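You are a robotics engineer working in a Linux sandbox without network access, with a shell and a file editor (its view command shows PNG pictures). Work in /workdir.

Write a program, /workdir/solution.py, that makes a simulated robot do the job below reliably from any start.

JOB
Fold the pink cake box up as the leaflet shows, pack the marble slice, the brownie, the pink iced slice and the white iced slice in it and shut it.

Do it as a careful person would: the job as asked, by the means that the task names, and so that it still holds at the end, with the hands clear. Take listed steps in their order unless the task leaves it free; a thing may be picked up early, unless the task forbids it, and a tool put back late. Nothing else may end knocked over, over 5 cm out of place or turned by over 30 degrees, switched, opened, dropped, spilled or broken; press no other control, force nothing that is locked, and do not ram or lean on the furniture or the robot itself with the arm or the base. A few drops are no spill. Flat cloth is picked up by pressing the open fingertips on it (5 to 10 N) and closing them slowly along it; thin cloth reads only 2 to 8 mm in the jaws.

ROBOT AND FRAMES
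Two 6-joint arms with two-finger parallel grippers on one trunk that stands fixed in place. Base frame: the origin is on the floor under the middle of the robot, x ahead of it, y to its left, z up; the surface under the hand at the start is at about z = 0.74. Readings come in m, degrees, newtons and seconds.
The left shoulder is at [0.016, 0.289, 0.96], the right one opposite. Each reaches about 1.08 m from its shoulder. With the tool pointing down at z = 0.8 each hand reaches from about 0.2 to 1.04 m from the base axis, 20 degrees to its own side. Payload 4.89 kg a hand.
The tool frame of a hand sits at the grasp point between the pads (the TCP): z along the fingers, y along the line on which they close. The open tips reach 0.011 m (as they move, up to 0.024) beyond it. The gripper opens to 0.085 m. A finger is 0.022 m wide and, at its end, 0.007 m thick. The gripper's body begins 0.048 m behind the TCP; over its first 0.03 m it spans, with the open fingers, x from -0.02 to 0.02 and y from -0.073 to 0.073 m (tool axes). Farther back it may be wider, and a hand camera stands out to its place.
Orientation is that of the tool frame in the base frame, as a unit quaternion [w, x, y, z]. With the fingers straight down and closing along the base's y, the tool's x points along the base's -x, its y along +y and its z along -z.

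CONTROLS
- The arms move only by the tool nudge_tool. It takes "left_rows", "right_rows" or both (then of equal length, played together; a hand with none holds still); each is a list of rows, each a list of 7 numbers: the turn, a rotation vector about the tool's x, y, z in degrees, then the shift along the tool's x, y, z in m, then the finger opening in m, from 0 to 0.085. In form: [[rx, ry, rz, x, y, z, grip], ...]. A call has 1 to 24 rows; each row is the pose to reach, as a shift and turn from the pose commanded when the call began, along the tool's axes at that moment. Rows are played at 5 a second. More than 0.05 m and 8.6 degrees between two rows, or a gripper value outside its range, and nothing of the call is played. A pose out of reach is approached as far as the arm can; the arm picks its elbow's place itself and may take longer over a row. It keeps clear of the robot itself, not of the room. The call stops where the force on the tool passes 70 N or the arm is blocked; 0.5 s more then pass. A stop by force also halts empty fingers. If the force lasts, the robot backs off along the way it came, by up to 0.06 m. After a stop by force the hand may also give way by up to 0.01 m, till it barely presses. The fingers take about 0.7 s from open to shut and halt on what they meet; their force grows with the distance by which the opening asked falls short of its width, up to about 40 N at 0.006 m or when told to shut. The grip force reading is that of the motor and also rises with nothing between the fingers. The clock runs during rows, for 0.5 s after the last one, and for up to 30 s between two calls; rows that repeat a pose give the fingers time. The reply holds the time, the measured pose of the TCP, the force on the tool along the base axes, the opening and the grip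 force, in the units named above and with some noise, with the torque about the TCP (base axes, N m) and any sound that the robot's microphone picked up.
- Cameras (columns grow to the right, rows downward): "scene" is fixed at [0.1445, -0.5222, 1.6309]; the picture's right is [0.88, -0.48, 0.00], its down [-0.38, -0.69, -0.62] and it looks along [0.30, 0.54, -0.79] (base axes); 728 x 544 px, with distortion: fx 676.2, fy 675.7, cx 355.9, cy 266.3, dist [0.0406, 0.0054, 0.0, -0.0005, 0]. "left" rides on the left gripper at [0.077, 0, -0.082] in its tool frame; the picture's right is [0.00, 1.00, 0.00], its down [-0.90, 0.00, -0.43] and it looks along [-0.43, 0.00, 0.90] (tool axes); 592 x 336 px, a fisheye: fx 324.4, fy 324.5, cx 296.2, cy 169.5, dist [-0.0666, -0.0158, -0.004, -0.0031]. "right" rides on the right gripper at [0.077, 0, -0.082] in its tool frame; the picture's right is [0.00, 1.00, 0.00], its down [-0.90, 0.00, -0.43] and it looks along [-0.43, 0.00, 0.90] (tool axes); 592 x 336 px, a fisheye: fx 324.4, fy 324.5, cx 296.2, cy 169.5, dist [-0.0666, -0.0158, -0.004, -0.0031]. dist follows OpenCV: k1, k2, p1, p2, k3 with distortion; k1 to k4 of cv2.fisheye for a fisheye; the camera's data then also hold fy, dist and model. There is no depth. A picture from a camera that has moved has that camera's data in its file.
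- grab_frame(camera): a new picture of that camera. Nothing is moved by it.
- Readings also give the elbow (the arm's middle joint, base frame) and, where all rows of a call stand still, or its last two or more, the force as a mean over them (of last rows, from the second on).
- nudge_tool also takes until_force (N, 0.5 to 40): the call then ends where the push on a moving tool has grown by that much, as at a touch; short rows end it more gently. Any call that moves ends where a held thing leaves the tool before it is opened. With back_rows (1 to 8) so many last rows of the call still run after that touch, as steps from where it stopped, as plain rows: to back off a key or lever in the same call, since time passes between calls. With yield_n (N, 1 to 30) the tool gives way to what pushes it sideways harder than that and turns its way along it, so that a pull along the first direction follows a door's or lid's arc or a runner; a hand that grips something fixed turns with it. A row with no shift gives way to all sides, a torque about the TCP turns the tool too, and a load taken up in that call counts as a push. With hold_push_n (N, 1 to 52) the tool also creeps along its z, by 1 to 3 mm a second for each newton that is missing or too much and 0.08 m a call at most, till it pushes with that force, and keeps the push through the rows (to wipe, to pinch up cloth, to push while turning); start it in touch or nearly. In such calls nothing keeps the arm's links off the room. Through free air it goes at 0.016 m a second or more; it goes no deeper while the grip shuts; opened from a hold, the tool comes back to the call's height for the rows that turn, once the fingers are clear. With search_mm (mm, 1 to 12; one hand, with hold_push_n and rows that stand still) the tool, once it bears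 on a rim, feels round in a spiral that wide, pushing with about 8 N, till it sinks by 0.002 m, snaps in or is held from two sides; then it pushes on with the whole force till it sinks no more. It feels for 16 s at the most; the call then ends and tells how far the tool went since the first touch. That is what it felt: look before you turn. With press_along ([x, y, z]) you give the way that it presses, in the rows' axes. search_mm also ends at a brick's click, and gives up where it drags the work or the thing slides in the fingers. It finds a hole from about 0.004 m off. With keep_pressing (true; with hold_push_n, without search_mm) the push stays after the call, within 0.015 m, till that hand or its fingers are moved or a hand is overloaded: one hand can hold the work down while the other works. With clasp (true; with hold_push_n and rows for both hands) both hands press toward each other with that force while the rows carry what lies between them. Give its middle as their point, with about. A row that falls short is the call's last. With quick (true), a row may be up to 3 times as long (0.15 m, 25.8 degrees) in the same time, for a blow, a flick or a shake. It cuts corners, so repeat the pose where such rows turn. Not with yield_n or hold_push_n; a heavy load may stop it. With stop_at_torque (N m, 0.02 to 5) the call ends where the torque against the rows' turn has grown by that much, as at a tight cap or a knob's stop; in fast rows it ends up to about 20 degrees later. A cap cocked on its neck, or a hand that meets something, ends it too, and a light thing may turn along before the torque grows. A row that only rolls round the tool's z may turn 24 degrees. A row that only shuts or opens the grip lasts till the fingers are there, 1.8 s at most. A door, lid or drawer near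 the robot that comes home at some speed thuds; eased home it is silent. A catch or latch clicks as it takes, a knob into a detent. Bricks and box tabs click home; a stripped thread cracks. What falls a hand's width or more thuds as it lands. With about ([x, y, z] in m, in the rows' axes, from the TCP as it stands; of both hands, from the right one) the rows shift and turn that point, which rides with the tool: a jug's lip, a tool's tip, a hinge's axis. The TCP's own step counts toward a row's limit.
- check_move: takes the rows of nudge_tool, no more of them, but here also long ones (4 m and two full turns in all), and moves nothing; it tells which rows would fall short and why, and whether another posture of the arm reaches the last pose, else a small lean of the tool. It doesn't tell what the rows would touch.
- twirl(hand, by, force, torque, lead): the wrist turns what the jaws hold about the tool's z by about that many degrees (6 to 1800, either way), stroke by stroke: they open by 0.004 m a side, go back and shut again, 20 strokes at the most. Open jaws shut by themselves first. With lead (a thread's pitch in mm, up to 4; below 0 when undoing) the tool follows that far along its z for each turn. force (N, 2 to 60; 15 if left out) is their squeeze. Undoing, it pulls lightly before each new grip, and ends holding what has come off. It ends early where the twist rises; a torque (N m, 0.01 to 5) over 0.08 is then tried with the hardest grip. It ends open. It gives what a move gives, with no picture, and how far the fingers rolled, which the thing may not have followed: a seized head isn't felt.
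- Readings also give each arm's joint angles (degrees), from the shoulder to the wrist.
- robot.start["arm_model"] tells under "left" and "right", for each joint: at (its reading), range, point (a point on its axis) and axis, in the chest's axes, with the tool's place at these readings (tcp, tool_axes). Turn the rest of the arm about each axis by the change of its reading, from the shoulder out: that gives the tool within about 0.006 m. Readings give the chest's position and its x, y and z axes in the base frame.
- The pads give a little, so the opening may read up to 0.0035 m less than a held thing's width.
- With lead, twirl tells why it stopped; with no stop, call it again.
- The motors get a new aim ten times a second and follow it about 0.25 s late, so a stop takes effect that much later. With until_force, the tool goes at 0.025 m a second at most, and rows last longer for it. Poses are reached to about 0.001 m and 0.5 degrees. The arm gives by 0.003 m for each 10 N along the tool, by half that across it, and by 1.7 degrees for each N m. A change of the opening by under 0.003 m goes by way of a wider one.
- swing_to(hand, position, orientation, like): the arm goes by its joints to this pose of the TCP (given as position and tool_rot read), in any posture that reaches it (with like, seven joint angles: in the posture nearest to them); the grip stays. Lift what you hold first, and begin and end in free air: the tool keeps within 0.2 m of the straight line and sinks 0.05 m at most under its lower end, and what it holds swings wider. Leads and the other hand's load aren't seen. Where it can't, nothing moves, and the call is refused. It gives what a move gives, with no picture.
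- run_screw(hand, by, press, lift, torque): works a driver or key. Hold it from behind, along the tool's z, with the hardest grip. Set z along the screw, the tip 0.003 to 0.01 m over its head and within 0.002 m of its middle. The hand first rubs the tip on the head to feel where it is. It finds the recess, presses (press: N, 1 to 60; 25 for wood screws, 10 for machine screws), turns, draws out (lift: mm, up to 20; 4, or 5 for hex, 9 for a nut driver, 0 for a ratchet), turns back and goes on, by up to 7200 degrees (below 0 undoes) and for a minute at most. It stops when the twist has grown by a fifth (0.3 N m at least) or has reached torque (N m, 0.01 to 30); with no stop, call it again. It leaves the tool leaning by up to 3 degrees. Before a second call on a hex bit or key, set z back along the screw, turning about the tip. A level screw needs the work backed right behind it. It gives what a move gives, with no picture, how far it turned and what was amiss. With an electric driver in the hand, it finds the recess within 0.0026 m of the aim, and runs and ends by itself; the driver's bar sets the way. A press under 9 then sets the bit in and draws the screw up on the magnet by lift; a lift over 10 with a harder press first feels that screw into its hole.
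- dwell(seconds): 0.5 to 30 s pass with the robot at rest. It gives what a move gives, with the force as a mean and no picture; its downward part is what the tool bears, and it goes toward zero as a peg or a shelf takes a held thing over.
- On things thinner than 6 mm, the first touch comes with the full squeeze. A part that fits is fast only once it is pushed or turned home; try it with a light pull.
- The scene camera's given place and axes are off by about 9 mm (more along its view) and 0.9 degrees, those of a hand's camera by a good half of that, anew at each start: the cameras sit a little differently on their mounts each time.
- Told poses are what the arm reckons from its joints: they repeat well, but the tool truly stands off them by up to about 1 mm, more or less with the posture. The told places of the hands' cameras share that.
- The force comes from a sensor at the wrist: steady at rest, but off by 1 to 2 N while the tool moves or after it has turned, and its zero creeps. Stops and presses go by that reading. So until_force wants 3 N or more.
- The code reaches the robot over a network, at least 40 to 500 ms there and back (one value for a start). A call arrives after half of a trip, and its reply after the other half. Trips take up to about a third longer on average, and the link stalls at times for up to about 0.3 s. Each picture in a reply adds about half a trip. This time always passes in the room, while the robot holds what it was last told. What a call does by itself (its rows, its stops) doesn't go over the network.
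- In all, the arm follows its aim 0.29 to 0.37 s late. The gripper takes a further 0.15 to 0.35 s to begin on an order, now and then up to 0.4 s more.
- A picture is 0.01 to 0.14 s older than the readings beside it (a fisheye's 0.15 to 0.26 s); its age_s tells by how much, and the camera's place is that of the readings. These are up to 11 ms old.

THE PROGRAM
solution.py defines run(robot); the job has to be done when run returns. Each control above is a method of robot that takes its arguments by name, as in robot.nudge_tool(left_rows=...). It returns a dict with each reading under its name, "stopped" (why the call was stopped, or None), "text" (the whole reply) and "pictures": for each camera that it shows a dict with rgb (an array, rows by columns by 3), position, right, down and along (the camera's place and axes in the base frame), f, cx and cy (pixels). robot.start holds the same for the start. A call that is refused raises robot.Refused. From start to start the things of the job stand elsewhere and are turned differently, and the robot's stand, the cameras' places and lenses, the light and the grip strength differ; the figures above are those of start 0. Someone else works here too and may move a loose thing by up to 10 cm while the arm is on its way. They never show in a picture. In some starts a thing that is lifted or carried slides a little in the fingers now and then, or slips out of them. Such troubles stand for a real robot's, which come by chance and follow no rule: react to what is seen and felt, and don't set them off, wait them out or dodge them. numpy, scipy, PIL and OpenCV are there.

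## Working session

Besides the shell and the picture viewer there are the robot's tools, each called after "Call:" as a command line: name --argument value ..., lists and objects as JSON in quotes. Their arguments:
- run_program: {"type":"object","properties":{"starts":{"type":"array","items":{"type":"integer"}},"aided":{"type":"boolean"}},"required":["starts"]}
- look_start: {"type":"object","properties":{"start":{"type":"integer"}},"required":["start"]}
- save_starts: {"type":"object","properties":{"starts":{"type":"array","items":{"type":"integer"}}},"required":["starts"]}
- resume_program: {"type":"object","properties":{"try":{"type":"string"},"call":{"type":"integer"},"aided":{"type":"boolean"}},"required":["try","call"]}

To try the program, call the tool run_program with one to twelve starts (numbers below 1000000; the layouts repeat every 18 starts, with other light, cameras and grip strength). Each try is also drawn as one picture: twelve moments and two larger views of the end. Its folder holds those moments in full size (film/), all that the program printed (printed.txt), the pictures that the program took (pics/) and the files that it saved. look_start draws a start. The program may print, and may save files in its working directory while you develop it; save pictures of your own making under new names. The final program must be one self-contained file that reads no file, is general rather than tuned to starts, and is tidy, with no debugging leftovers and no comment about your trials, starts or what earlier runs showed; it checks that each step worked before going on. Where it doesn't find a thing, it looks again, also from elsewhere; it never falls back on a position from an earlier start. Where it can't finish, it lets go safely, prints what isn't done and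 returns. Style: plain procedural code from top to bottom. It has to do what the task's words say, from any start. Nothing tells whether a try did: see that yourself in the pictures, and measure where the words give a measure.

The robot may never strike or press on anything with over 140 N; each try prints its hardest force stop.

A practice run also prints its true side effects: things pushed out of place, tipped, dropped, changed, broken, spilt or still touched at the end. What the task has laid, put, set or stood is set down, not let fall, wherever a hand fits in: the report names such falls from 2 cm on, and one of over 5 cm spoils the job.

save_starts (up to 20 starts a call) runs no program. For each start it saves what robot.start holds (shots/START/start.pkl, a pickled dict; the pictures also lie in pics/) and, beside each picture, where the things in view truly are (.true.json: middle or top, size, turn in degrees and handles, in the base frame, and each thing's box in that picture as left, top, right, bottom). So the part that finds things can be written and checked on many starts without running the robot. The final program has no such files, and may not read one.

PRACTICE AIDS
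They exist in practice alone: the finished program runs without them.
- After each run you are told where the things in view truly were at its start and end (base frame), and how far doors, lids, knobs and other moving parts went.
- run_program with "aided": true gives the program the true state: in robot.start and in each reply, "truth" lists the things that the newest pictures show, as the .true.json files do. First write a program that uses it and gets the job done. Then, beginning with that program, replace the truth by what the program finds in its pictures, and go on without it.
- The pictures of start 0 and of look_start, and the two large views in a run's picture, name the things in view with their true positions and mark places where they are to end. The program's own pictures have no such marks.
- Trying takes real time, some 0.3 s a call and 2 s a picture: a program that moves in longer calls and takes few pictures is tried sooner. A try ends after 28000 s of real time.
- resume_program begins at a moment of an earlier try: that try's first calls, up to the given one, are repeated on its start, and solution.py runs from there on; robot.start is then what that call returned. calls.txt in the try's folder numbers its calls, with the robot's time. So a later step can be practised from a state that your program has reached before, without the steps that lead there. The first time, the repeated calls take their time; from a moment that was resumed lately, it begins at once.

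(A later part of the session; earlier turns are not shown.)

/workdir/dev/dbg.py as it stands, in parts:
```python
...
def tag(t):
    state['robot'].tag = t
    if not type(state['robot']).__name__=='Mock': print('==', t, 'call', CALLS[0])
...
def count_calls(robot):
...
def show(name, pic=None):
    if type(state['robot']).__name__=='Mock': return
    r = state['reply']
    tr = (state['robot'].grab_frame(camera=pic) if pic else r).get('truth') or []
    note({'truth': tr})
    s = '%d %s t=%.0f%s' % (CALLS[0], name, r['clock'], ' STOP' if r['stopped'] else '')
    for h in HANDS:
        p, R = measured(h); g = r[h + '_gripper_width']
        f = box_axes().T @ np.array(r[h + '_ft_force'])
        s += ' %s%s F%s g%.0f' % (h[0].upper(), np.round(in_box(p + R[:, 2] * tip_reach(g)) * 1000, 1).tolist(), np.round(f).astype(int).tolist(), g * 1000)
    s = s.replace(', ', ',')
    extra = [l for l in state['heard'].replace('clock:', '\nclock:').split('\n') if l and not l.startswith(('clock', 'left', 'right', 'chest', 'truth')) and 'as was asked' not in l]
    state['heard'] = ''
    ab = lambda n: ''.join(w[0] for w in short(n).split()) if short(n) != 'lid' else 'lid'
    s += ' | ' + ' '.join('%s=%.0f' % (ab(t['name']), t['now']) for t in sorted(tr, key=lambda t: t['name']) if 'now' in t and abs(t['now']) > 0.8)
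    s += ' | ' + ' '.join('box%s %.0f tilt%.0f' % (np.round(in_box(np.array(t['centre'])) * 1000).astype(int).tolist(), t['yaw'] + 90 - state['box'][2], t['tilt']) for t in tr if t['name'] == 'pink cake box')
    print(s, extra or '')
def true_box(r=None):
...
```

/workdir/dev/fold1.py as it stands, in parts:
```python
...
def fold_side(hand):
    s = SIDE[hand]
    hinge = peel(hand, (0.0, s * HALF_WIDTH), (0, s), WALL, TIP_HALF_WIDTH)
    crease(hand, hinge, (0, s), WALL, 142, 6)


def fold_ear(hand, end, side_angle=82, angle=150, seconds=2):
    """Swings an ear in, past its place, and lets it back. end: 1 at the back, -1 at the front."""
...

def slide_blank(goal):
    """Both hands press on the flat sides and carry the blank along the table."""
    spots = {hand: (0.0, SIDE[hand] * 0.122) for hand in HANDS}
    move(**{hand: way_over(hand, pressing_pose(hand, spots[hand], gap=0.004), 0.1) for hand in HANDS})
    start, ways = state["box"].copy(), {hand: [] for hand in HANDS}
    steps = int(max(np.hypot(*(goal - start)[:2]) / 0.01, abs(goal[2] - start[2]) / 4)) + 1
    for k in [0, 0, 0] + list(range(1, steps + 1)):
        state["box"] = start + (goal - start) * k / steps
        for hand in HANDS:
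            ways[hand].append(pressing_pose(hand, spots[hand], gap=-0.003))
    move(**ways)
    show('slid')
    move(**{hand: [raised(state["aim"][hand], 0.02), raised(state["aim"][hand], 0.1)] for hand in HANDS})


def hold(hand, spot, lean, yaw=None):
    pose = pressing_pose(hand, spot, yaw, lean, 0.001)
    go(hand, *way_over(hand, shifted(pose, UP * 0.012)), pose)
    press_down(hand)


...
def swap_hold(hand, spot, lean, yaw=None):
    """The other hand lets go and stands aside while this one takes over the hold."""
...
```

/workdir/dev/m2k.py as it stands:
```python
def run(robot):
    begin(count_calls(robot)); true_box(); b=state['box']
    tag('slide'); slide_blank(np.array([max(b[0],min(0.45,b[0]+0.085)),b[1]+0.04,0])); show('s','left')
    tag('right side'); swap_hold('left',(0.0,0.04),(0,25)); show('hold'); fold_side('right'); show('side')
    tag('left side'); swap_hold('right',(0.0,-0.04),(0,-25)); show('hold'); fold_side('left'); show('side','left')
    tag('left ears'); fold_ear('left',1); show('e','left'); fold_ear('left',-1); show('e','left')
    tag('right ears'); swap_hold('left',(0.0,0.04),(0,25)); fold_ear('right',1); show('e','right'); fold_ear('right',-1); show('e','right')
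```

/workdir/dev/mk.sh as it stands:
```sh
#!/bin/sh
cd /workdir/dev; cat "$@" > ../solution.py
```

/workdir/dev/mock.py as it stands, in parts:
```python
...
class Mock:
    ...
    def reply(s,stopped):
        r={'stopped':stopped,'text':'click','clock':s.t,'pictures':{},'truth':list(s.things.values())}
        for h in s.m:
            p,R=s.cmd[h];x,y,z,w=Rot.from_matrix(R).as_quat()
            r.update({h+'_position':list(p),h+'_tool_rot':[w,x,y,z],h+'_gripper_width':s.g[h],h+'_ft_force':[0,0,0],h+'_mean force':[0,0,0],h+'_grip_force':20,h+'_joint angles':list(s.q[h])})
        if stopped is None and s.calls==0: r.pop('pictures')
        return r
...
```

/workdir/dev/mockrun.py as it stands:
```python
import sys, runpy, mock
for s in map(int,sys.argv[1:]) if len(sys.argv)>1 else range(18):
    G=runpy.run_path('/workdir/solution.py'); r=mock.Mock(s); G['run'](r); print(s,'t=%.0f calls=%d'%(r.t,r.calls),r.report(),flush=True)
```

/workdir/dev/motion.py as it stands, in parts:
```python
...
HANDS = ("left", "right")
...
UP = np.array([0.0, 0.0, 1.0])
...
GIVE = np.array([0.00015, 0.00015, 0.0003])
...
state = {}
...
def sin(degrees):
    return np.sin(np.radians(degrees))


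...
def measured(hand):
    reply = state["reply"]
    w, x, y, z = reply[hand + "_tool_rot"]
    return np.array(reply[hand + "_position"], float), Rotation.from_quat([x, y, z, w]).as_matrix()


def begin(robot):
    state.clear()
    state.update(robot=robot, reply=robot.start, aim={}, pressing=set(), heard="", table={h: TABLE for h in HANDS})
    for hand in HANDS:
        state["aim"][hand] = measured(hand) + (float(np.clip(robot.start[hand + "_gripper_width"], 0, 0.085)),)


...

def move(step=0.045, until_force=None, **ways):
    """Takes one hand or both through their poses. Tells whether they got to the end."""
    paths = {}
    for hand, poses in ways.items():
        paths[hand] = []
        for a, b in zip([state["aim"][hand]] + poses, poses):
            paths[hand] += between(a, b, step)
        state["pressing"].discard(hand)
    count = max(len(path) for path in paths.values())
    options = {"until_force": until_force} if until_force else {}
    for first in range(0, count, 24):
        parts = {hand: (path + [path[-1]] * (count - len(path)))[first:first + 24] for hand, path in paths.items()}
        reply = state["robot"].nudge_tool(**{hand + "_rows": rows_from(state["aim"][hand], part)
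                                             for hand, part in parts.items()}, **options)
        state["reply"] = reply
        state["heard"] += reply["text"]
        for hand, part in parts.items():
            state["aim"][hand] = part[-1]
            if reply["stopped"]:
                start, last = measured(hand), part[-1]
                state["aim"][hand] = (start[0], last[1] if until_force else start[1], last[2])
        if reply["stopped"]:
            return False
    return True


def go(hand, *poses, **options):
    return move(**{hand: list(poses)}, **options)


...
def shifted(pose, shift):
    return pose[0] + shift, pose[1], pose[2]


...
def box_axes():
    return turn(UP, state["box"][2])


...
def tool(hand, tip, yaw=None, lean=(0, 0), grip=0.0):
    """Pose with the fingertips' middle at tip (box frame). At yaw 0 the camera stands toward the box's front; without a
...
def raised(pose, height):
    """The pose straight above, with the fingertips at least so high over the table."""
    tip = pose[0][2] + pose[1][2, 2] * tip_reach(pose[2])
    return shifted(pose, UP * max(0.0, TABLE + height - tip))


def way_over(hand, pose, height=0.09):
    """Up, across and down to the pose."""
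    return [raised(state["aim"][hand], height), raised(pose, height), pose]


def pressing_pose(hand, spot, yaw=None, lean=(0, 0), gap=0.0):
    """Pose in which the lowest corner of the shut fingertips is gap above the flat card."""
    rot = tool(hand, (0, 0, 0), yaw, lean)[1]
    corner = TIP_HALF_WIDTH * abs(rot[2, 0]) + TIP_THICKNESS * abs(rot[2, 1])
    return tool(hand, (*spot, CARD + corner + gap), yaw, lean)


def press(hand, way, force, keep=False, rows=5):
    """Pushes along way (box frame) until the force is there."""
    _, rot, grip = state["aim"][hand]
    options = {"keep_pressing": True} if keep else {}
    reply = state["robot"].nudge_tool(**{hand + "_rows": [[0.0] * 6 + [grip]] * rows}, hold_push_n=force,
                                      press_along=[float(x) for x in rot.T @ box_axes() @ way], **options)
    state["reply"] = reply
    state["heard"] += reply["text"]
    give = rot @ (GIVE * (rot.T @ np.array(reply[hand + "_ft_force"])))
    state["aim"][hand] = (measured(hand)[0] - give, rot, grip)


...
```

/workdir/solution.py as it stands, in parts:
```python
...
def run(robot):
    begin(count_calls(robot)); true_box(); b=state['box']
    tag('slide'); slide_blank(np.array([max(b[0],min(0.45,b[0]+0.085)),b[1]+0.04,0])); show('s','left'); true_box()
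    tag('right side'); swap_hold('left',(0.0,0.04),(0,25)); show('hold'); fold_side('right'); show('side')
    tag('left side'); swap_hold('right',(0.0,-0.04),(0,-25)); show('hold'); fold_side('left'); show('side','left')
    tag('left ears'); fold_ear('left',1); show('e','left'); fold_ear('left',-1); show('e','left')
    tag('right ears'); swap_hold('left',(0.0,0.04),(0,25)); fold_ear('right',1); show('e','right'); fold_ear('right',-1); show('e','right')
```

Call:
run_program --starts '[16]' --aided true

```text
start 16: the program ran to its end; ended at 87 s after 49 calls; force stops 1, the hardest at 70 N; side effects: none; picture: runs/014_start16/film.png
truly, at the start (base frame, m): pink cake box middle [0.357, 0.141, 0.741], turned -58.0 degrees; marble slice middle [0.343, -0.175, 0.755], turned -115.0 degrees; pink cake box inside top [0.358, 0.142, 0.742], turned -58.0 degrees; brownie middle [0.307, -0.251, 0.755], turned -115.0 degrees; pink iced slice middle [0.397, -0.294, 0.755], turned -115.0 degrees; white iced slice middle [0.433, -0.218, 0.755], turned -115.0 degrees; pink cake box right lid wing middle [0.57, 0.141, 0.741], turned to 0.0 degrees (shut 90.0, open 0.0); pink cake box right back ear middle [0.497, 0.085, 0.741], turned to 0.0 degrees (shut 90.0, open 0.0); pink cake box lid middle [0.508, 0.234, 0.741], turned to -0.0 degrees (shut 90.0, open 0.0); pink cake box back wall middle [0.434, 0.189, 0.741], turned to -0.0 degrees (shut 90.0, open 0.0); pink cake box lid flap middle [0.579, 0.278, 0.741], turned to -0.0 degrees (shut 90.0, open 0.0); pink cake box right side middle [0.42, 0.037, 0.741], turned to -0.0 degrees (shut 90.0, open 0.0); pink cake box left lid wing middle [0.452, 0.332, 0.741], turned to 0.0 degrees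 (shut 90.0, open 0.0); cake finger tray middle [0.37, -0.234, 0.745], turned -115.0 degrees; pink cake box left back ear middle [0.369, 0.292, 0.741], turned to 0.0 degrees (shut 90.0, open 0.0); box leaflet middle [0.851, 0.223, 0.873], turned -92.0 degrees
truly, at the end (base frame, m): pink cake box middle [0.361, 0.143, 0.741], turned -59.0 degrees; marble slice middle [0.343, -0.175, 0.755], turned -115.0 degrees; pink cake box inside top [0.362, 0.143, 0.742], turned -59.0 degrees; brownie middle [0.307, -0.251, 0.755], turned -115.0 degrees; pink iced slice middle [0.397, -0.294, 0.755], turned -115.0 degrees; white iced slice middle [0.433, -0.218, 0.755], turned -115.0 degrees; pink cake box right front ear middle [0.346, -0.009, 0.741], turned to 0.1 degrees (shut 90.0, open 0.0); pink cake box front wall middle [0.283, 0.095, 0.741], turned to 0.0 degrees (shut 90.0, open 0.0); pink cake box wall top middle [0.259, 0.081, 0.741], turned to -0.0 degrees (shut 90.0, open 0.0); pink cake box inner wall middle [0.235, 0.066, 0.741], turned to -0.0 degrees (shut 90.0, open 0.0); pink cake box right side middle [0.424, 0.038, 0.741], turned to 0.1 degrees (shut 90.0, open 0.0); pink cake box left front ear middle [0.219, 0.199, 0.741], turned to 0.9 degrees (shut 90.0, open 0.0); pink cake box left side middle [0.297, 0.247, 0.741], turned to 0.0 degrees (shut 90.0, open 0.0); pink cake box left back ear middle [0.374, 0.293, 0.742], turned to 1.2 degrees (shut 90.0, open 0.0); pink cake box right back ear middle [0.501, 0.086, 0.741], turned to 0.1 degrees (shut 90.0, open 0.0); pink cake box back wall middle [0.438, 0.19, 0.741], turned to 0.0 degrees (shut 90.0, open 0.0)
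truly, parts that move: pink cake box right lid wing turns from 90 (shut) to 0 (open) degrees: 0 at the start, 0 to 0 on the way, 0 at the end; pink cake box right back ear turns from 90 (shut) to 0 (open) degrees: 0 at the start, 0 to 0.1 on the way, 0.1 at the end; pink cake box lid turns from 90 (shut) to 0 (open) degrees: -0 at the start, -0.1 to -0 on the way, -0 at the end; pink cake box back wall turns from 90 (shut) to 0 (open) degrees: -0 at the start, -0 to 0.1 on the way, 0 at the end; pink cake box lid flap turns from 90 (shut) to 0 (open) degrees: -0 at the start, -0 to -0 on the way, -0 at the end; pink cake box right side turns from 90 (shut) to 0 (open) degrees: -0 at the start, -0 to 0.1 on the way, 0.1 at the end; pink cake box left lid wing turns from 90 (shut) to 0 (open) degrees: 0 at the start, 0 to 0 on the way, 0 at the end; pink cake box left back ear turns from 90 (shut) to 0 (open) degrees: 0 at the start, 0 to 1.3 on the way, 1.2 at the end
 left ears call 27
28 ear t=55 L[87.1,57.2,52.8] F[-1,0,0] g0 R[1.6,-40.1,5.6] F[-6,1,28] g0 | lbe=1 | box[1, 0, 1] -0 tilt0 ['stops so far: 7, the hardest at 70 N']
29 ear t=57 L[37.2,57.1,52.1] F[0,0,-1] g0 R[1.6,-40.1,5.6] F[-5,1,29] g0 | lbe=1 lfe=1 | box[1, 0, 1] -0 tilt0 ['stops so far: 7, the hardest at 70 N']
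32 e t=62 L[92.8,61.6,113.3] F[-1,0,-1] g0 R[1.7,-40.1,5.6] F[-5,0,28] g0 | lbe=1 | box[1, 0, 1] -0 tilt0 ['stops so far: 7, the hardest at 70 N', 'stops so far: 7, the hardest at 70 N']
33 ear t=64 L[-92.4,117.4,112.5] F[-1,0,0] g0 R[1.7,-40.1,5.6] F[-4,-1,28] g0 | lfe=1 | box[1, 0, 1] -0 tilt0 ['stops so far: 7, the hardest at 70 N']
34 ear t=66 L[-42.5,117.6,112.6] F[0,0,0] g0 R[1.8,-40.1,5.6] F[-5,0,29] g0 | lfe=1 | box[1, 0, 1] -0 tilt0 ['stops so far: 7, the hardest at 70 N']
37 e t=70 L[-90.8,118.1,112.7] F[-1,0,0] g0 R[1.8,-40.2,5.6] F[-5,1,29] g0 | lfe=1 | box[1, 0, 1] -0 tilt0 ['stops so far: 7, the hardest at 70 N', 'stops so far: 7, the hardest at 70 N']
== right ears call 37
40 ear t=73 STOP L[-57.8,108.2,123.5] F[-2,-1,0] g0 R[-2.0,-171.7,106.4] F[0,0,0] g0 | lbe=1 lfe=1 | box[1, 0, 1] -0 tilt0 ['stops so far: 7, the hardest at 70 N', 'stops so far: 7, the hardest at 70 N', 'stops so far: 8, the hardest at 70 N', "stopped in row 2 (left hand): the arm was blocked (arm near the robot's body); the commanded pose is now the measured one"]
41 ear t=74 STOP L[-57.3,108.4,123.9] F[-2,0,-1] g0 R[-2.0,-171.7,106.4] F[0,0,0] g0 | lbe=1 lfe=1 | box[1, 0, 1] -0 tilt0 ['stops so far: 9, the hardest at 70 N', "stopped in row 1 (left hand): the arm was blocked (arm near the robot's body); the commanded pose is now the measured one"]
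44 e t=77 L[-49.6,104.1,124.6] F[-1,0,0] g0 R[93.5,-70.7,75.3] F[0,0,0] g0 | lbe=1 lfe=1 | box[1, 0, 1] -0 tilt0 ['stops so far: 10, the hardest at 70 N', "stopped (left hand): the arm was blocked (arm near the robot's body); the commanded pose is now the measured one", 'stops so far: 10, the hardest at 70 N']
45 ear t=81 L[-49.6,104.3,124.8] F[-1,0,0] g0 R[-86.8,-64.6,14.2] F[0,0,0] g0 | lbe=1 lfe=1 | box[1, 0, 1] -0 tilt0 ['stops so far: 10, the hardest at 70 N']
46 ear t=82 L[-49.6,104.2,124.5] F[-2,0,0] g0 R[-37.9,-65.2,14.1] F[0,0,1] g0 | lbe=1 lfe=1 | box[1, 0, 1] -0 tilt0 ['stops so far: 10, the hardest at 70 N']
49 e t=87 L[-49.6,104.1,124.9] F[-1,0,-1] g0 R[-93.3,-70.1,75.7] F[0,0,0] g0 | lbe=1 lfe=1 | box[1, 0, 1] -0 tilt0 ['stops so far: 10, the hardest at 70 N', 'stops so far: 10, the hardest at 70 N']
```

```bash
cd /workdir && head -12 runs/014_start16/printed.txt | cut -c1-420; grep -n "stopped" runs/014_start16/printed.txt | cut -c1-40,150-500 | head -6
```

```text
== slide call 0
2 slid t=6 STOP L[-135.9,70.7,1.8] F[0,0,4] g0 R[-18.7,-142.7,1.8] F[-1,-1,0] g0 | lbe=1 lfe=1 | box[-82, -38, 1] 31 tilt0 ['stops so far: 1, the hardest at 70 N', 'stopped in row 6 (left hand): the force on the tool passed its limit at 70 N (the readings are from after the stop); the commanded pose is now the measured one']
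4 s t=8 L[-136.4,69.9,99.0] F[2,1,-2] g0 R[-18.6,-142.9,100.5] F[-1,-2,-1] g0 | lbe=1 lfe=1 | box[-82, -38, 1] 31 tilt0 ['stops so far: 1, the hardest at 70 N']
== right side call 4
6 hold t=11 L[-0.6,39.9,68.7] F[1,-1,0] g0 R[-0.0,-170.0,109.9] F[-2,-1,-2] g0 | lbe=1 lfe=1 | box[0, 0, 1] -0 tilt0 ['stops so far: 1, the hardest at 70 N', 'stops so far: 1, the hardest at 70 N']
8 table t=13 STOP L[-0.7,39.8,62.4] F[1,-1,0] g0 R[-0.1,-169.9,109.9] F[0,0,0] g0 | lbe=1 lfe=1 | box[0, 0, 1] -0 tilt0 ['stops so far: 2, the hardest at 70 N', "stopped in row 2 (left hand): the arm was blocked (arm near the robot's body); the commanded pose is now the measured one", 'stops so far: 3, the hardest at 70 N', "stopped in row 1 (left hand): the arm was blocked (arm near the robot's body); the commanded 
10 edge t=14 STOP L[0.3,39.3,57.9] F[0,-1,0] g0 R[-0.1,-169.9,109.9] F[0,0,0] g0 | lbe=1 lfe=1 | box[0, 0, 1] -0 tilt0 ['stops so far: 4, the hardest at 70 N', "stopped in row 1 (left hand): the arm was blocked (arm near the robot's body); the commanded pose is now the measured one", 'stops so far: 5, the hardest at 70 N', "stopped in row 1 (left hand): the arm was blocked (arm near the robot's body); the commanded p
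11 peeled t=15 STOP L[0.7,38.2,55.8] F[1,-1,0] g0 R[-0.1,-169.9,109.9] F[0,0,0] g0 | lbe=1 lfe=1 | box[0, 0, 1] -0 tilt0 ['stops so far: 6, the hardest at 70 N', "stopped in row 1 (left hand): the arm was blocked (arm near the robot's body); the commanded pose is now the measured one"]
12 left at t=15 STOP L[2.1,37.7,55.9] F[0,-1,-1] g0 R[-0.1,-169.9,109.9] F[0,0,0] g0 | lbe=1 lfe=1 | box[0, 0, 1] -0 tilt0 ['stops so far: 7, the hardest at 70 N', "stopped in row 1 (left hand): the arm was blocked (arm near the robot's body); the commanded pose is now the measured one"]
13 creased t=19 L[2.3,37.5,55.9] F[0,-1,-1] g0 R[-0.1,-86.4,29.2] F[1,0,1] g0 | lbe=1 lfe=1 | box[0, 0, 1] -0 tilt0 ['stops so far: 7, the hardest at 70 N']
15 side t=27 L[2.4,37.5,56.1] F[1,-1,-1] g0 R[0.1,-147.5,75.3] F[0,0,0] g0 | lbe=1 lfe=1 | box[0, 0, 1] -0 tilt0 ['stops so far: 7, the hardest at 70 N', 'stops so far: 7, the hardest at 70 N']
== left side call 15
2:2 slid t=6 STOP L[-135.9,70.7,1.8] F[0ardest at 70 N', 'stopped in row 6 (left hand): the force on the tool passed its limit at 70 N (the readings are from after the stop); the commanded pose is now the measured one']
6:8 table t=13 STOP L[-0.7,39.8,62.4] F[est at 70 N', "stopped in row 2 (left hand): the arm was blocked (arm near the robot's body); the commanded pose is now the measured one", 'stops so far: 3, the hardest at 70 N', "stopped in row 1 (left hand): the arm was blocked (arm near the robot's body); the commanded pose is now the measured one"]
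7:10 edge t=14 STOP L[0.3,39.3,57.9] F[0st at 70 N', "stopped in row 1 (left hand): the arm was blocked (arm near the robot's body); the commanded pose is now the measured one", 'stops so far: 5, the hardest at 70 N', "stopped in row 1 (left hand): the arm was blocked (arm near the robot's body); the commanded pose is now the measured one"]
8:11 peeled t=15 STOP L[0.7,38.2,55.8] Fdest at 70 N', "stopped in row 1 (left hand): the arm was blocked (arm near the robot's body); the commanded pose is now the measured one"]
9:12 left at t=15 STOP L[2.1,37.7,55.9] ardest at 70 N', "stopped in row 1 (left hand): the arm was blocked (arm near the robot's body); the commanded pose is now the measured one"]
28:40 ear t=73 STOP L[-57.8,108.2,123.5]hardest at 70 N', 'stops so far: 7, the hardest at 70 N', 'stops so far: 8, the hardest at 70 N', "stopped in row 2 (left hand): the arm was blocked (arm near the robot's body); the commanded pose is now the measured one"]
```

```bash
cd /workdir/dev && python - <<'E'
s=open('dbg.py').read()
s=s.replace("'chest', 'truth'))","'chest', 'truth', 'stops so far'))").replace("print(s, extra or '')","print(s, [e[:90] for e in extra[:2]] or '')")
s=s.replace("    for h in HANDS:\n        p, R = measured(h)","    for h in ONLY or HANDS:\n        p, R = measured(h)").replace("TR = {}","TR = {}\nONLY = []")
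open('dbg.py','w').write(s)
E
cat > m3.py <<'E'
def run(robot):
    begin(count_calls(robot)); true_box(); b=state['box']; ONLY.append('right'); hand='right'
    go('left',raised(state['aim']['left'],0.3),tool('left',(0,0.25,0.2)))
    go(hand,*way_over(hand,pressing_pose(hand,(0,0),gap=0.002)))
    press(hand,-UP,6); show('pressed')
    for d in ((2,0),(2,0),(3,0),(5,0),(0,2),(0,2),(0,3),(0,5)):
        a=state['aim'][hand]
        go(hand,shifted(a,box_axes()@np.array([*d,0])*0.001),step=0.001); show(str(d))
    a=state['aim'][hand]
    go(hand,shifted(a,box_axes()@np.array([20,0,0])*0.001),step=0.005); show('fast')
    a=state['aim'][hand]
    go(hand,shifted(a,box_axes()@np.array([0,30,0])*0.001),step=0.01); show('faster')
    a=state['aim'][hand]
    go(hand,shifted(a,box_axes()@np.array([-30,0,0])*0.001),step=0.01); show('faster')
    go(hand,raised(state['aim'][hand],0.05))
E
./mk.sh motion.py fold1.py dbg.py m3.py
```

```text
(no output)
```

Call:
run_program --starts '[16]' --aided true

```text
start 16: the program ran to its end; ended at 25 s after 15 calls; force stops 0; side effects: none; picture: runs/015_start16/film.png
truly, at the start (base frame, m): pink cake box middle [0.357, 0.141, 0.741], turned -58.0 degrees; marble slice middle [0.343, -0.175, 0.755], turned -115.0 degrees; pink cake box inside top [0.358, 0.142, 0.742], turned -58.0 degrees; brownie middle [0.307, -0.251, 0.755], turned -115.0 degrees; pink iced slice middle [0.397, -0.294, 0.755], turned -115.0 degrees; white iced slice middle [0.433, -0.218, 0.755], turned -115.0 degrees; pink cake box right lid wing middle [0.57, 0.141, 0.741], turned to 0.0 degrees (shut 90.0, open 0.0); pink cake box right back ear middle [0.497, 0.085, 0.741], turned to 0.0 degrees (shut 90.0, open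 0.0); pink cake box lid middle [0.508, 0.234, 0.741], turned to -0.0 degrees (shut 90.0, open 0.0); pink cake box back wall middle [0.434, 0.189, 0.741], turned to -0.0 degrees (shut 90.0, open 0.0); pink cake box lid flap middle [0.579, 0.278, 0.741], turned to -0.0 degrees (shut 90.0, open 0.0); pink cake box right side middle [0.42, 0.037, 0.741], turned to -0.0 degrees (shut 90.0, open 0.0); pink cake box left lid wing middle [0.452, 0.332, 0.741], turned to 0.0 degrees (shut 90.0, open 0.0); cake finger tray middle [0.37, -0.234, 0.745], turned -115.0 degrees; pink cake box left back ear middle [0.369, 0.292, 0.741], turned to 0.0 degrees (shut 90.0, open 0.0); box leaflet middle [0.851, 0.223, 0.873], turned -92.0 degrees
truly, at the end (base frame, m): pink cake box middle [0.354, 0.176, 0.741], turned -59.0 degrees; marble slice middle [0.343, -0.175, 0.755], turned -115.0 degrees; pink cake box inside top [0.355, 0.177, 0.742], turned -59.0 degrees; brownie middle [0.307, -0.251, 0.755], turned -115.0 degrees; pink iced slice middle [0.397, -0.294, 0.755], turned -115.0 degrees; white iced slice middle [0.433, -0.218, 0.755], turned -115.0 degrees; pink cake box front wall middle [0.276, 0.13, 0.741], turned to 0.0 degrees (shut 90.0, open 0.0); pink cake box back wall middle [0.432, 0.223, 0.741], turned to 0.0 degrees (shut 90.0, open 0.0); pink cake box wall top middle [0.252, 0.116, 0.741], turned to -0.0 degrees (shut 90.0, open 0.0); pink cake box left side middle [0.292, 0.282, 0.741], turned to 0.2 degrees (shut 90.0, open 0.0); pink cake box right side middle [0.416, 0.071, 0.741], turned to 0.1 degrees (shut 90.0, open 0.0); pink cake box inner wall middle [0.228, 0.102, 0.741], turned to -0.0 degrees (shut 90.0, open 0.0); pink cake box left front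 ear middle [0.214, 0.235, 0.741], turned to 0.1 degrees (shut 90.0, open 0.0); pink cake box left back ear middle [0.37, 0.327, 0.741], turned to 0.2 degrees (shut 90.0, open 0.0); pink cake box right front ear middle [0.337, 0.025, 0.741], turned to -0.0 degrees (shut 90.0, open 0.0); pink cake box right back ear middle [0.494, 0.117, 0.741], turned to 0.1 degrees (shut 90.0, open 0.0)
truly, parts that move: pink cake box right lid wing turns from 90 (shut) to 0 (open) degrees: 0 at the start, 0 to 0 on the way, 0 at the end; pink cake box right back ear turns from 90 (shut) to 0 (open) degrees: 0 at the start, 0 to 0.1 on the way, 0.1 at the end; pink cake box lid turns from 90 (shut) to 0 (open) degrees: -0 at the start, -0 to -0 on the way, -0 at the end; pink cake box back wall turns from 90 (shut) to 0 (open) degrees: -0 at the start, -0 to -0 on the way, 0 at the end; pink cake box lid flap turns from 90 (shut) to 0 (open) degrees: -0 at the start, -0 to -0 on the way, -0 at the end; pink cake box right side turns from 90 (shut) to 0 (open) degrees: -0 at the start, -0 to 0.1 on the way, 0.1 at the end; pink cake box left lid wing turns from 90 (shut) to 0 (open) degrees: 0 at the start, 0 to 0 on the way, 0 at the end; pink cake box left back ear turns from 90 (shut) to 0 (open) degrees: 0 at the start, 0 to 0.2 on the way, 0.2 at the end
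3 pressed t=9 R[0.4,0.1,1.5] F[-3,-2,5] g0 |  | box[0, 0, 1] 0 tilt0 
4 (2,0) t=10 R[1.7,0.4,1.6] F[-4,0,4] g0 |  | box[1, 1, 1] 0 tilt0 
5 (2,0) t=11 R[4.6,0.6,1.7] F[-4,-1,3] g0 |  | box[3, 0, 1] 0 tilt0 
6 (3,0) t=12 R[7.1,0.5,1.7] F[-4,0,4] g0 |  | box[4, 1, 1] 0 tilt0 
7 (5,0) t=14 R[11.7,0.8,1.5] F[-5,-1,4] g0 |  | box[8, 1, 1] 0 tilt0 
8 (0,2) t=15 R[12.6,1.1,1.4] F[-4,-3,4] g0 |  | box[8, 1, 1] 0 tilt0 
9 (0,2) t=16 R[13.1,3.4,1.4] F[-3,-4,6] g0 |  | box[8, 3, 1] 0 tilt0 
10 (0,3) t=18 R[12.8,6.4,1.6] F[-3,-4,4] g0 |  | box[9, 5, 1] -1 tilt0 
11 (0,5) t=20 R[12.8,11.9,1.7] F[-1,-3,4] g0 |  | box[9, 8, 1] -1 tilt0 
12 fast t=21 R[32.4,12.1,1.4] F[-5,-2,7] g0 |  | box[23, 9, 1] -1 tilt0 
13 faster t=22 R[32.8,41.5,1.5] F[-2,-5,7] g0 |  | box[24, 31, 1] -1 tilt0 
14 faster t=24 R[5.0,42.5,1.7] F[2,0,6] g0 |  | box[16, 31, 1] -1 tilt0
```

```bash
cd /workdir/dev && cat > m3.py <<'E'
def run(robot):
    begin(count_calls(robot)); true_box(); b=state['box']; ONLY.append('right'); hand='right'
    go('left',raised(state['aim']['left'],0.3),tool('left',(0,0.25,0.2)))
    def trial(name,force,grip=0.0,lean=(0,0),step=0.005,yaw=None):
        true_box(); tag(name)
        p=tool(hand,(0,0,0.012+(0.03*abs(sin(lean[0])) if grip else 0)),yaw,lean,grip)
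        go(hand,*way_over(hand,p,0.03))
        press(hand,-UP,force,rows=8); show('p')
        for d in ((40,0),(-40,0),(0,30),(0,-30))[:3 if force==20 and not grip else 2]:
            a=state['aim'][hand]
            go(hand,shifted(a,box_axes()@np.array([*d,0])*0.001),step=step); show(str(d))
        go(hand,raised(state['aim'][hand],0.03))
    trial('20N',20)
    trial('20N slow',20,step=0.002)
    trial('open',15,grip=0.06)
    trial('lean u',15,lean=(-20,0))
    trial('lean v',15,lean=(0,-20))
E
./mk.sh motion.py fold1.py dbg.py m3.py
```

```text
(no output)
```

Call:
run_program --starts '[16]' --aided true

```text
start 16: the program ran to its end; ended at 64 s after 28 calls; force stops 0; side effects: none; picture: runs/016_start16/film.png
truly, at the start (base frame, m): pink cake box middle [0.357, 0.141, 0.741], turned -58.0 degrees; marble slice middle [0.343, -0.175, 0.755], turned -115.0 degrees; pink cake box inside top [0.358, 0.142, 0.742], turned -58.0 degrees; brownie middle [0.307, -0.251, 0.755], turned -115.0 degrees; pink iced slice middle [0.397, -0.294, 0.755], turned -115.0 degrees; white iced slice middle [0.433, -0.218, 0.755], turned -115.0 degrees; pink cake box right lid wing middle [0.57, 0.141, 0.741], turned to 0.0 degrees (shut 90.0, open 0.0); pink cake box right back ear middle [0.497, 0.085, 0.741], turned to 0.0 degrees (shut 90.0, open 0.0); pink cake box lid middle [0.508, 0.234, 0.741], turned to -0.0 degrees (shut 90.0, open 0.0); pink cake box back wall middle [0.434, 0.189, 0.741], turned to -0.0 degrees (shut 90.0, open 0.0); pink cake box lid flap middle [0.579, 0.278, 0.741], turned to -0.0 degrees (shut 90.0, open 0.0); pink cake box right side middle [0.42, 0.037, 0.741], turned to -0.0 degrees (shut 90.0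, open 0.0); pink cake box left lid wing middle [0.452, 0.332, 0.741], turned to 0.0 degrees (shut 90.0, open 0.0); cake finger tray middle [0.37, -0.234, 0.745], turned -115.0 degrees; pink cake box left back ear middle [0.369, 0.292, 0.741], turned to 0.0 degrees (shut 90.0, open 0.0); box leaflet middle [0.851, 0.223, 0.873], turned -92.0 degrees
truly, at the end (base frame, m): pink cake box middle [0.361, 0.198, 0.741], turned -53.0 degrees; marble slice middle [0.343, -0.175, 0.755], turned -115.0 degrees; pink cake box inside top [0.362, 0.198, 0.742], turned -53.0 degrees; brownie middle [0.307, -0.251, 0.755], turned -115.0 degrees; pink iced slice middle [0.397, -0.294, 0.755], turned -115.0 degrees; white iced slice middle [0.433, -0.218, 0.755], turned -115.0 degrees; pink cake box front wall middle [0.289, 0.143, 0.741], turned to -0.0 degrees (shut 90.0, open 0.0); pink cake box back wall middle [0.434, 0.252, 0.741], turned to 0.0 degrees (shut 90.0, open 0.0); pink cake box right side middle [0.434, 0.1, 0.741], turned to 0.4 degrees (shut 90.0, open 0.0); pink cake box wall top middle [0.266, 0.126, 0.741], turned to 0.1 degrees (shut 90.0, open 0.0); pink cake box left side middle [0.288, 0.295, 0.741], turned to 0.4 degrees (shut 90.0, open 0.0); pink cake box right front ear middle [0.361, 0.045, 0.741], turned to 0.0 degrees (shut 90.0, open 0.0); pink cake box inner wall middle [0.243, 0.11, 0.741], turned to 0.0 degrees (shut 90.0, open 0.0); pink cake box right back ear middle [0.506, 0.154, 0.741], turned to 0.3 degrees (shut 90.0, open 0.0); pink cake box left front ear middle [0.215, 0.241, 0.741], turned to 0.1 degrees (shut 90.0, open 0.0); pink cake box left back ear middle [0.361, 0.349, 0.741], turned to 0.3 degrees (shut 90.0, open 0.0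)
truly, parts that move: pink cake box right lid wing turns from 90 (shut) to 0 (open) degrees: 0 at the start, 0 to 0 on the way, 0 at the end; pink cake box right back ear turns from 90 (shut) to 0 (open) degrees: 0 at the start, 0 to 0.4 on the way, 0.3 at the end; pink cake box lid turns from 90 (shut) to 0 (open) degrees: -0 at the start, -0 to -0 on the way, -0 at the end; pink cake box back wall turns from 90 (shut) to 0 (open) degrees: -0 at the start, -0 to 0.1 on the way, 0 at the end; pink cake box lid flap turns from 90 (shut) to 0 (open) degrees: -0 at the start, -0 to -0 on the way, -0 at the end; pink cake box right side turns from 90 (shut) to 0 (open) degrees: -0 at the start, -0 to 0.5 on the way, 0.4 at the end; pink cake box left lid wing turns from 90 (shut) to 0 (open) degrees: 0 at the start, 0 to 0 on the way, 0 at the end; pink cake box left back ear turns from 90 (shut) to 0 (open) degrees: 0 at the start, 0 to 0.3 on the way, 0.3 at the end
== 20N call 1
3 p t=9 R[0.8,0.5,1.3] F[-8,-4,19] g0 |  | box[0, 0, 1] 0 tilt0 
4 (40,0) t=12 R[40.5,1.9,1.3] F[-9,-1,19] g0 |  | box[33, 2, 1] 0 tilt0 
5 (-40,0) t=14 R[5.1,0.7,1.4] F[5,-2,17] g0 |  | box[9, 2, 1] 0 tilt0 
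6 (0,30) t=16 R[3.4,28.0,1.2] F[0,-11,18] g0 |  | box[9, 21, 1] 2 tilt0 
== 20N slow call 7
9 p t=20 R[-1.3,-0.9,1.3] F[-8,-4,20] g0 |  | box[1, 1, 1] 0 tilt0 
10 (40,0) t=25 R[37.5,0.8,1.4] F[-8,-1,19] g0 |  | box[34, 2, 1] 0 tilt0 
11 (-40,0) t=30 R[3.3,-0.4,1.3] F[5,-1,16] g0 |  | box[7, 1, 1] 0 tilt0 
12 (0,30) t=34 R[1.7,26.3,1.4] F[0,-10,17] g0 |  | box[10, 18, 1] 3 tilt0 
== open call 13
15 p t=39 R[-1.0,-0.3,1.7] F[-7,-2,15] g60 |  | box[0, 0, 1] -0 tilt0 
16 (40,0) t=41 STOP R[18.8,-0.2,2.3] F[-2,-1,0] g64 |  | box[15, 0, 1] -0 tilt0 ['stopped in row 7 (right hand): the held thing left the tool; the commanded pose is now the']
17 (-40,0) t=43 R[-20.8,0.5,2.1] F[0,-1,1] g61 |  | box[1, 2, 1] -0 tilt0 
== lean u call 18
20 p t=48 R[0.2,0.3,1.7] F[-6,-2,14] g0 |  | box[1, 0, 1] -0 tilt0 
21 (40,0) t=50 R[39.4,1.8,1.8] F[-9,0,14] g0 |  | box[38, 1, 1] -0 tilt0 
22 (-40,0) t=53 R[3.4,0.6,2.1] F[4,0,12] g0 |  | box[10, 1, 1] -0 tilt0 
== lean v call 23
25 p t=58 R[-1.7,-0.2,4.9] F[-7,-1,15] g0 |  | box[0, 0, 1] -0 tilt0 
26 (40,0) t=60 R[37.5,-0.2,5.2] F[-8,-1,14] g0 |  | box[33, 1, 1] 1 tilt0 
27 (-40,0) t=63 R[1.8,-0.5,4.8] F[3,-1,12] g0 |  | box[6, 3, 1] 1 tilt0
```

```bash
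cd /workdir/dev && python - <<'E'
s=open('motion.py').read()
s=s.replace('''def move(step=0.045, until_force=None, **ways):''','''def move(step=0.045, until_force=None, push=None, **ways):''')
s=s.replace('''    options = {"until_force": until_force} if until_force else {}
    for first''','''    options = {name: value for name, value in (("until_force", until_force), ("hold_push_n", push)) if value}
    for first''')
s=s.replace('''            if reply["stopped"]:
                start, last''','''            if push:
                state["aim"][hand] = unloaded(hand, part[-1])
            if reply["stopped"]:
                start, last''')
s=s.replace('''def move(''','''def unloaded(hand, pose):
    """The pose asked of a hand that has crept on until it pushes."""
    _, rot, grip = pose
    return measured(hand)[0] - rot @ (GIVE * (rot.T @ np.array(state["reply"][hand + "_ft_force"]))), rot, grip


def move(''')
s=s.replace('''    give = rot @ (GIVE * (rot.T @ np.array(reply[hand + "_ft_force"])))
    state["aim"][hand] = (measured(hand)[0] - give, rot, grip)''','''    state["aim"][hand] = unloaded(hand, state["aim"][hand])''')
open('motion.py','w').write(s)
s=open('fold1.py').read()
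i=s.index('def slide_blank'); j=s.index('def hold(')
s=s[:i]+'''def slide_blank(goal):
    """Both hands press on the flat blank and carry it along the table."""
    spots = {"left": (0.185, 0.112), "right": (-0.015, -0.12)}
    move(**{hand: way_over(hand, pressing_pose(hand, spots[hand], gap=0.002), 0.1) for hand in HANDS})
    move(push=14, **{hand: [state["aim"][hand]] * 5 for hand in HANDS})
    show('pressed')
    start, ways = state["box"].copy(), {hand: [] for hand in HANDS}
    steps = int(np.clip((np.hypot(*(goal - start)[:2]) + abs(goal[2] - start[2]) * 0.003) / 0.006, 1, 24))
    for k in range(1, steps + 1):
        state["box"] = start + (goal - start) * k / steps
        for hand in HANDS:
            place, rot, grip = pressing_pose(hand, spots[hand])
            ways[hand].append((np.array([*place[:2], state["aim"][hand][0][2]]), rot, grip))
    move(push=14, **ways)
    show('slid')
    move(**{hand: [raised(state["aim"][hand], 0.02), raised(state["aim"][hand], 0.1)] for hand in HANDS})


'''+s[j:]
open('fold1.py','w').write(s)
E
cat > m2.py <<'E'
def run(robot):
    begin(count_calls(robot)); true_box(); b=state['box']; goal=np.array([max(b[0],min(0.45,b[0]+0.085)),b[1]+0.04,0])
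    tag('slide'); slide_blank(goal); show('s','left'); true_box()
    if np.abs((state['box']-goal)/[0.015,0.015,4]).max()>1: slide_blank(goal); show('s','left'); true_box()
    tag('right side'); swap_hold('left',(0.0,0.04),(0,25)); show('hold'); fold_side('right'); show('side')
    tag('left side'); swap_hold('right',(0.0,-0.04),(0,-25)); show('hold'); fold_side('left'); show('side','left')
    tag('left ears'); fold_ear('left',1); show('e','left'); fold_ear('left',-1); show('e','left')
    tag('right ears'); swap_hold('left',(0.0,0.04),(0,25)); fold_ear('right',1); show('e','right'); fold_ear('right',-1); show('e','right')
E
cp m2.py m2k.py; sed -i "s/show('s','left'); true_box()/show('s','left')/" m2k.py; ./mk.sh motion.py fold1.py dbg.py m2k.py; python mockrun.py | grep '\['; ./mk.sh motion.py fold1.py dbg.py m2.py
```

```text
5 t=115 calls=44 [left ears: self 17 (left)]
```

Call:
run_program --starts '[16]' --aided true

```text
start 16: the program ran to its end; ended at 110 s after 50 calls; force stops 0; side effects: slice box is still touched; picture: runs/017_start16/film.png
truly, at the start (base frame, m): pink cake box middle [0.357, 0.141, 0.741], turned -58.0 degrees; marble slice middle [0.343, -0.175, 0.755], turned -115.0 degrees; pink cake box inside top [0.358, 0.142, 0.742], turned -58.0 degrees; brownie middle [0.307, -0.251, 0.755], turned -115.0 degrees; pink iced slice middle [0.397, -0.294, 0.755], turned -115.0 degrees; white iced slice middle [0.433, -0.218, 0.755], turned -115.0 degrees; pink cake box right lid wing middle [0.57, 0.141, 0.741], turned to 0.0 degrees (shut 90.0, open 0.0); pink cake box right back ear middle [0.497, 0.085, 0.741], turned to 0.0 degrees (shut 90.0, open 0.0); pink cake box lid middle [0.508, 0.234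, 0.741], turned to -0.0 degrees (shut 90.0, open 0.0); pink cake box back wall middle [0.434, 0.189, 0.741], turned to -0.0 degrees (shut 90.0, open 0.0); pink cake box lid flap middle [0.579, 0.278, 0.741], turned to -0.0 degrees (shut 90.0, open 0.0); pink cake box right side middle [0.42, 0.037, 0.741], turned to -0.0 degrees (shut 90.0, open 0.0); pink cake box left lid wing middle [0.452, 0.332, 0.741], turned to 0.0 degrees (shut 90.0, open 0.0); cake finger tray middle [0.37, -0.234, 0.745], turned -115.0 degrees; pink cake box left back ear middle [0.369, 0.292, 0.741], turned to 0.0 degrees (shut 90.0, open 0.0); box leaflet middle [0.851, 0.223, 0.873], turned -92.0 degrees
truly, at the end (base frame, m): pink cake box middle [0.451, 0.196, 0.741], turned -82.0 degrees; marble slice middle [0.343, -0.175, 0.755], turned -115.0 degrees; pink cake box inside top [0.453, 0.196, 0.742], turned -82.0 degrees; brownie middle [0.307, -0.251, 0.755], turned -115.0 degrees; pink iced slice middle [0.397, -0.294, 0.755], turned -115.0 degrees; white iced slice middle [0.433, -0.218, 0.755], turned -115.0 degrees; pink cake box left side middle [0.438, 0.295, 0.767], turned to 82.6 degrees (shut 90.0, open 0.0); pink cake box left front ear middle [0.375, 0.257, 0.77], turned to 79.8 degrees (shut 90.0, open 0.0); pink cake box right front ear middle [0.395, 0.117, 0.77], turned to 81.1 degrees (shut 90.0, open 0.0); pink cake box left back ear middle [0.508, 0.277, 0.77], turned to 79.8 degrees (shut 90.0, open 0.0); pink cake box front wall middle [0.361, 0.184, 0.741], turned to 0.0 degrees (shut 90.0, open 0.0); pink cake box back wall middle [0.541, 0.209, 0.741], turned to 0.1 degrees (shut 90.0, open 0.0); pink cake box wall top middle [0.333, 0.18, 0.741], turned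 to 0.7 degrees (shut 90.0, open 0.0); pink cake box inner wall middle [0.306, 0.176, 0.741], turned to -0.0 degrees (shut 90.0, open 0.0); pink cake box right back ear middle [0.527, 0.134, 0.77], turned to 82.3 degrees (shut 90.0, open 0.0); pink cake box right side middle [0.465, 0.098, 0.767], turned to 82.9 degrees (shut 90.0, open 0.0)
truly, parts that move: pink cake box right lid wing turns from 90 (shut) to 0 (open) degrees: 0 at the start, 0 to 0.2 on the way, 0.1 at the end; pink cake box right back ear turns from 90 (shut) to 0 (open) degrees: 0 at the start, -5.7 to 148.8 on the way, 82.3 at the end; pink cake box lid turns from 90 (shut) to 0 (open) degrees: -0 at the start, -0.1 to -0 on the way, -0.1 at the end; pink cake box back wall turns from 90 (shut) to 0 (open) degrees: -0 at the start, -0 to 0.2 on the way, 0.1 at the end; pink cake box lid flap turns from 90 (shut) to 0 (open) degrees: -0 at the start, -0 to 0.3 on the way, 0.3 at the end; pink cake box right side turns from 90 (shut) to 0 (open) degrees: -0 at the start, -0.1 to 140.5 on the way, 82.9 at the end; pink cake box left lid wing turns from 90 (shut) to 0 (open) degrees: 0 at the start, 0 to 0 on the way, 0 at the end; pink cake box left back ear turns from 90 (shut) to 0 (open) degrees: 0 at the start, -5.6 to 143.9 on the way, 79.8 at the end
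5.1] F[0,0,-1] g0 | rs=82 | box[1, 1, 1] 0 tilt0 
== left side call 16
18 hold t=43 L[-1.2,171.1,108.8] F[2,-1,-2] g0 R[0.4,-38.2,5.8] F[-7,-3,31] g0 | rs=82 | box[1, 1, 1] 0 tilt0 
20 table t=46 STOP L[-1.3,164.5,0.3] F[0,0,0] g0 R[0.6,-38.1,5.8] F[-6,-3,31] g0 | rs=82 | box[1, 1, 1] 0 tilt0 
22 edge t=49 L[-0.8,159.8,0.1] F[0,6,2] g0 R[0.8,-38.1,5.8] F[-6,-3,30] g0 | rs=82 | box[1, 1, 1] 0 tilt0 
23 peeled t=51 L[-0.9,144.9,35.5] F[1,6,2] g0 R[0.9,-38.1,5.8] F[-6,-3,30] g0 | ls=45 rs=82 | box[1, 1, 1] 0 tilt0 
24 left at t=52 L[-0.3,173.3,4.4] F[0,0,-1] g0 R[1.0,-38.1,5.8] F[-6,-4,31] g0 | ls=18 rs=82 | box[1, 1, 1] 0 tilt0 
25 creased t=56 L[-0.4,74.3,30.3] F[-1,4,2] g0 R[1.0,-38.3,5.9] F[-5,-3,30] g0 | lbe=-3 lfe=-3 ls=140 rs=82 | box[1, 1, 1] 0 tilt0 
28 side t=65 L[0.5,135.3,74.8] F[0,-1,-1] g0 R[1.3,-38.3,5.9] F[-5,-3,30] g0 | ls=82 rs=82 | box[2, 1, 1] 0 tilt0 
== left ears call 28
29 ear t=68 L[88.2,64.4,13.8] F[1,0,0] g0 R[1.5,-38.2,5.9] F[-4,-2,30] g0 | lbe=74 ls=91 rs=82 | box[2, 1, 1] 0 tilt0 
30 ear t=70 L[38.3,63.4,14.1] F[0,0,0] g0 R[1.4,-38.1,5.9] F[-4,-2,30] g0 | lbe=144 ls=82 rs=82 | box[2, 1, 1] 0 tilt0 
33 e t=74 L[93.4,69.4,74.8] F[0,0,-1] g0 R[1.5,-38.0,5.9] F[-4,-3,30] g0 | lbe=80 ls=80 rs=82 | box[2, 1, 1] 0 tilt0 
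34 ear t=78 L[-86.4,64.0,14.2] F[0,1,-1] g0 R[1.6,-38.3,5.6] F[-4,-1,29] g0 | lbe=80 lfe=72 ls=90 rs=82 | box[2, 1, 1] 0 tilt0 
35 ear t=80 L[-37.3,64.2,14.6] F[0,0,0] g0 R[1.7,-38.3,5.6] F[-3,-2,30] g0 | lbe=80 lfe=144 ls=86 rs=82 | box[2, 2, 1] 0 tilt0 
38 e t=84 L[-93.4,69.3,75.1] F[-1,0,-1] g0 R[1.7,-38.2,5.7] F[-3,-2,29] g0 | lbe=80 lfe=80 ls=83 rs=82 | box[2, 2, 1] 0 tilt0 
== right ears call 38
41 ear t=92 L[0.8,38.5,6.0] F[-7,-2,31] g0 R[87.2,-68.9,11.7] F[5,-4,2] g0 | lbe=80 lfe=80 ls=83 rbe=71 rs=92 | box[2, 1, 1] 0 tilt0 
42 ear t=94 L[-0.4,40.1,5.9] F[-10,2,30] g0 R[36.2,-67.6,9.1] F[1,0,-1] g0 | lbe=80 lfe=80 ls=83 rbe=149 rs=81 | box[-2, 3, 1] -2 tilt0 
45 e t=100 L[0.2,39.8,5.9] F[-7,2,32] g0 R[92.4,-73.2,70.0] F[0,0,-1] g0 | lbe=80 lfe=80 ls=83 rbe=82 rs=66 | box[-1, 2, 1] -2 tilt0 
46 ear t=103 L[1.0,40.1,5.9] F[-6,3,31] g0 R[-89.6,-68.9,11.7] F[-6,-6,6] g0 | lbe=80 lfe=80 ls=83 rbe=82 rfe=68 rs=92 | box[0, 3, 1] -2 tilt0 
47 ear t=105 L[6.3,42.0,5.7] F[7,6,29] g0 R[-38.7,-65.8,11.7] F[-4,1,7] g0 | lbe=80 lfe=80 ls=83 rbe=82 rfe=145 rs=91 | box[19, 15, 1] 5 tilt0 
50 e t=109 L[6.0,41.7,5.7] F[6,6,30] g0 R[-94.0,-73.4,69.8] F[-1,0,-1] g0 | lbe=80 lfe=80 ls=83 rbe=82 rfe=81 rs=83 | box[18, 15, 1] 5 tilt0
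```

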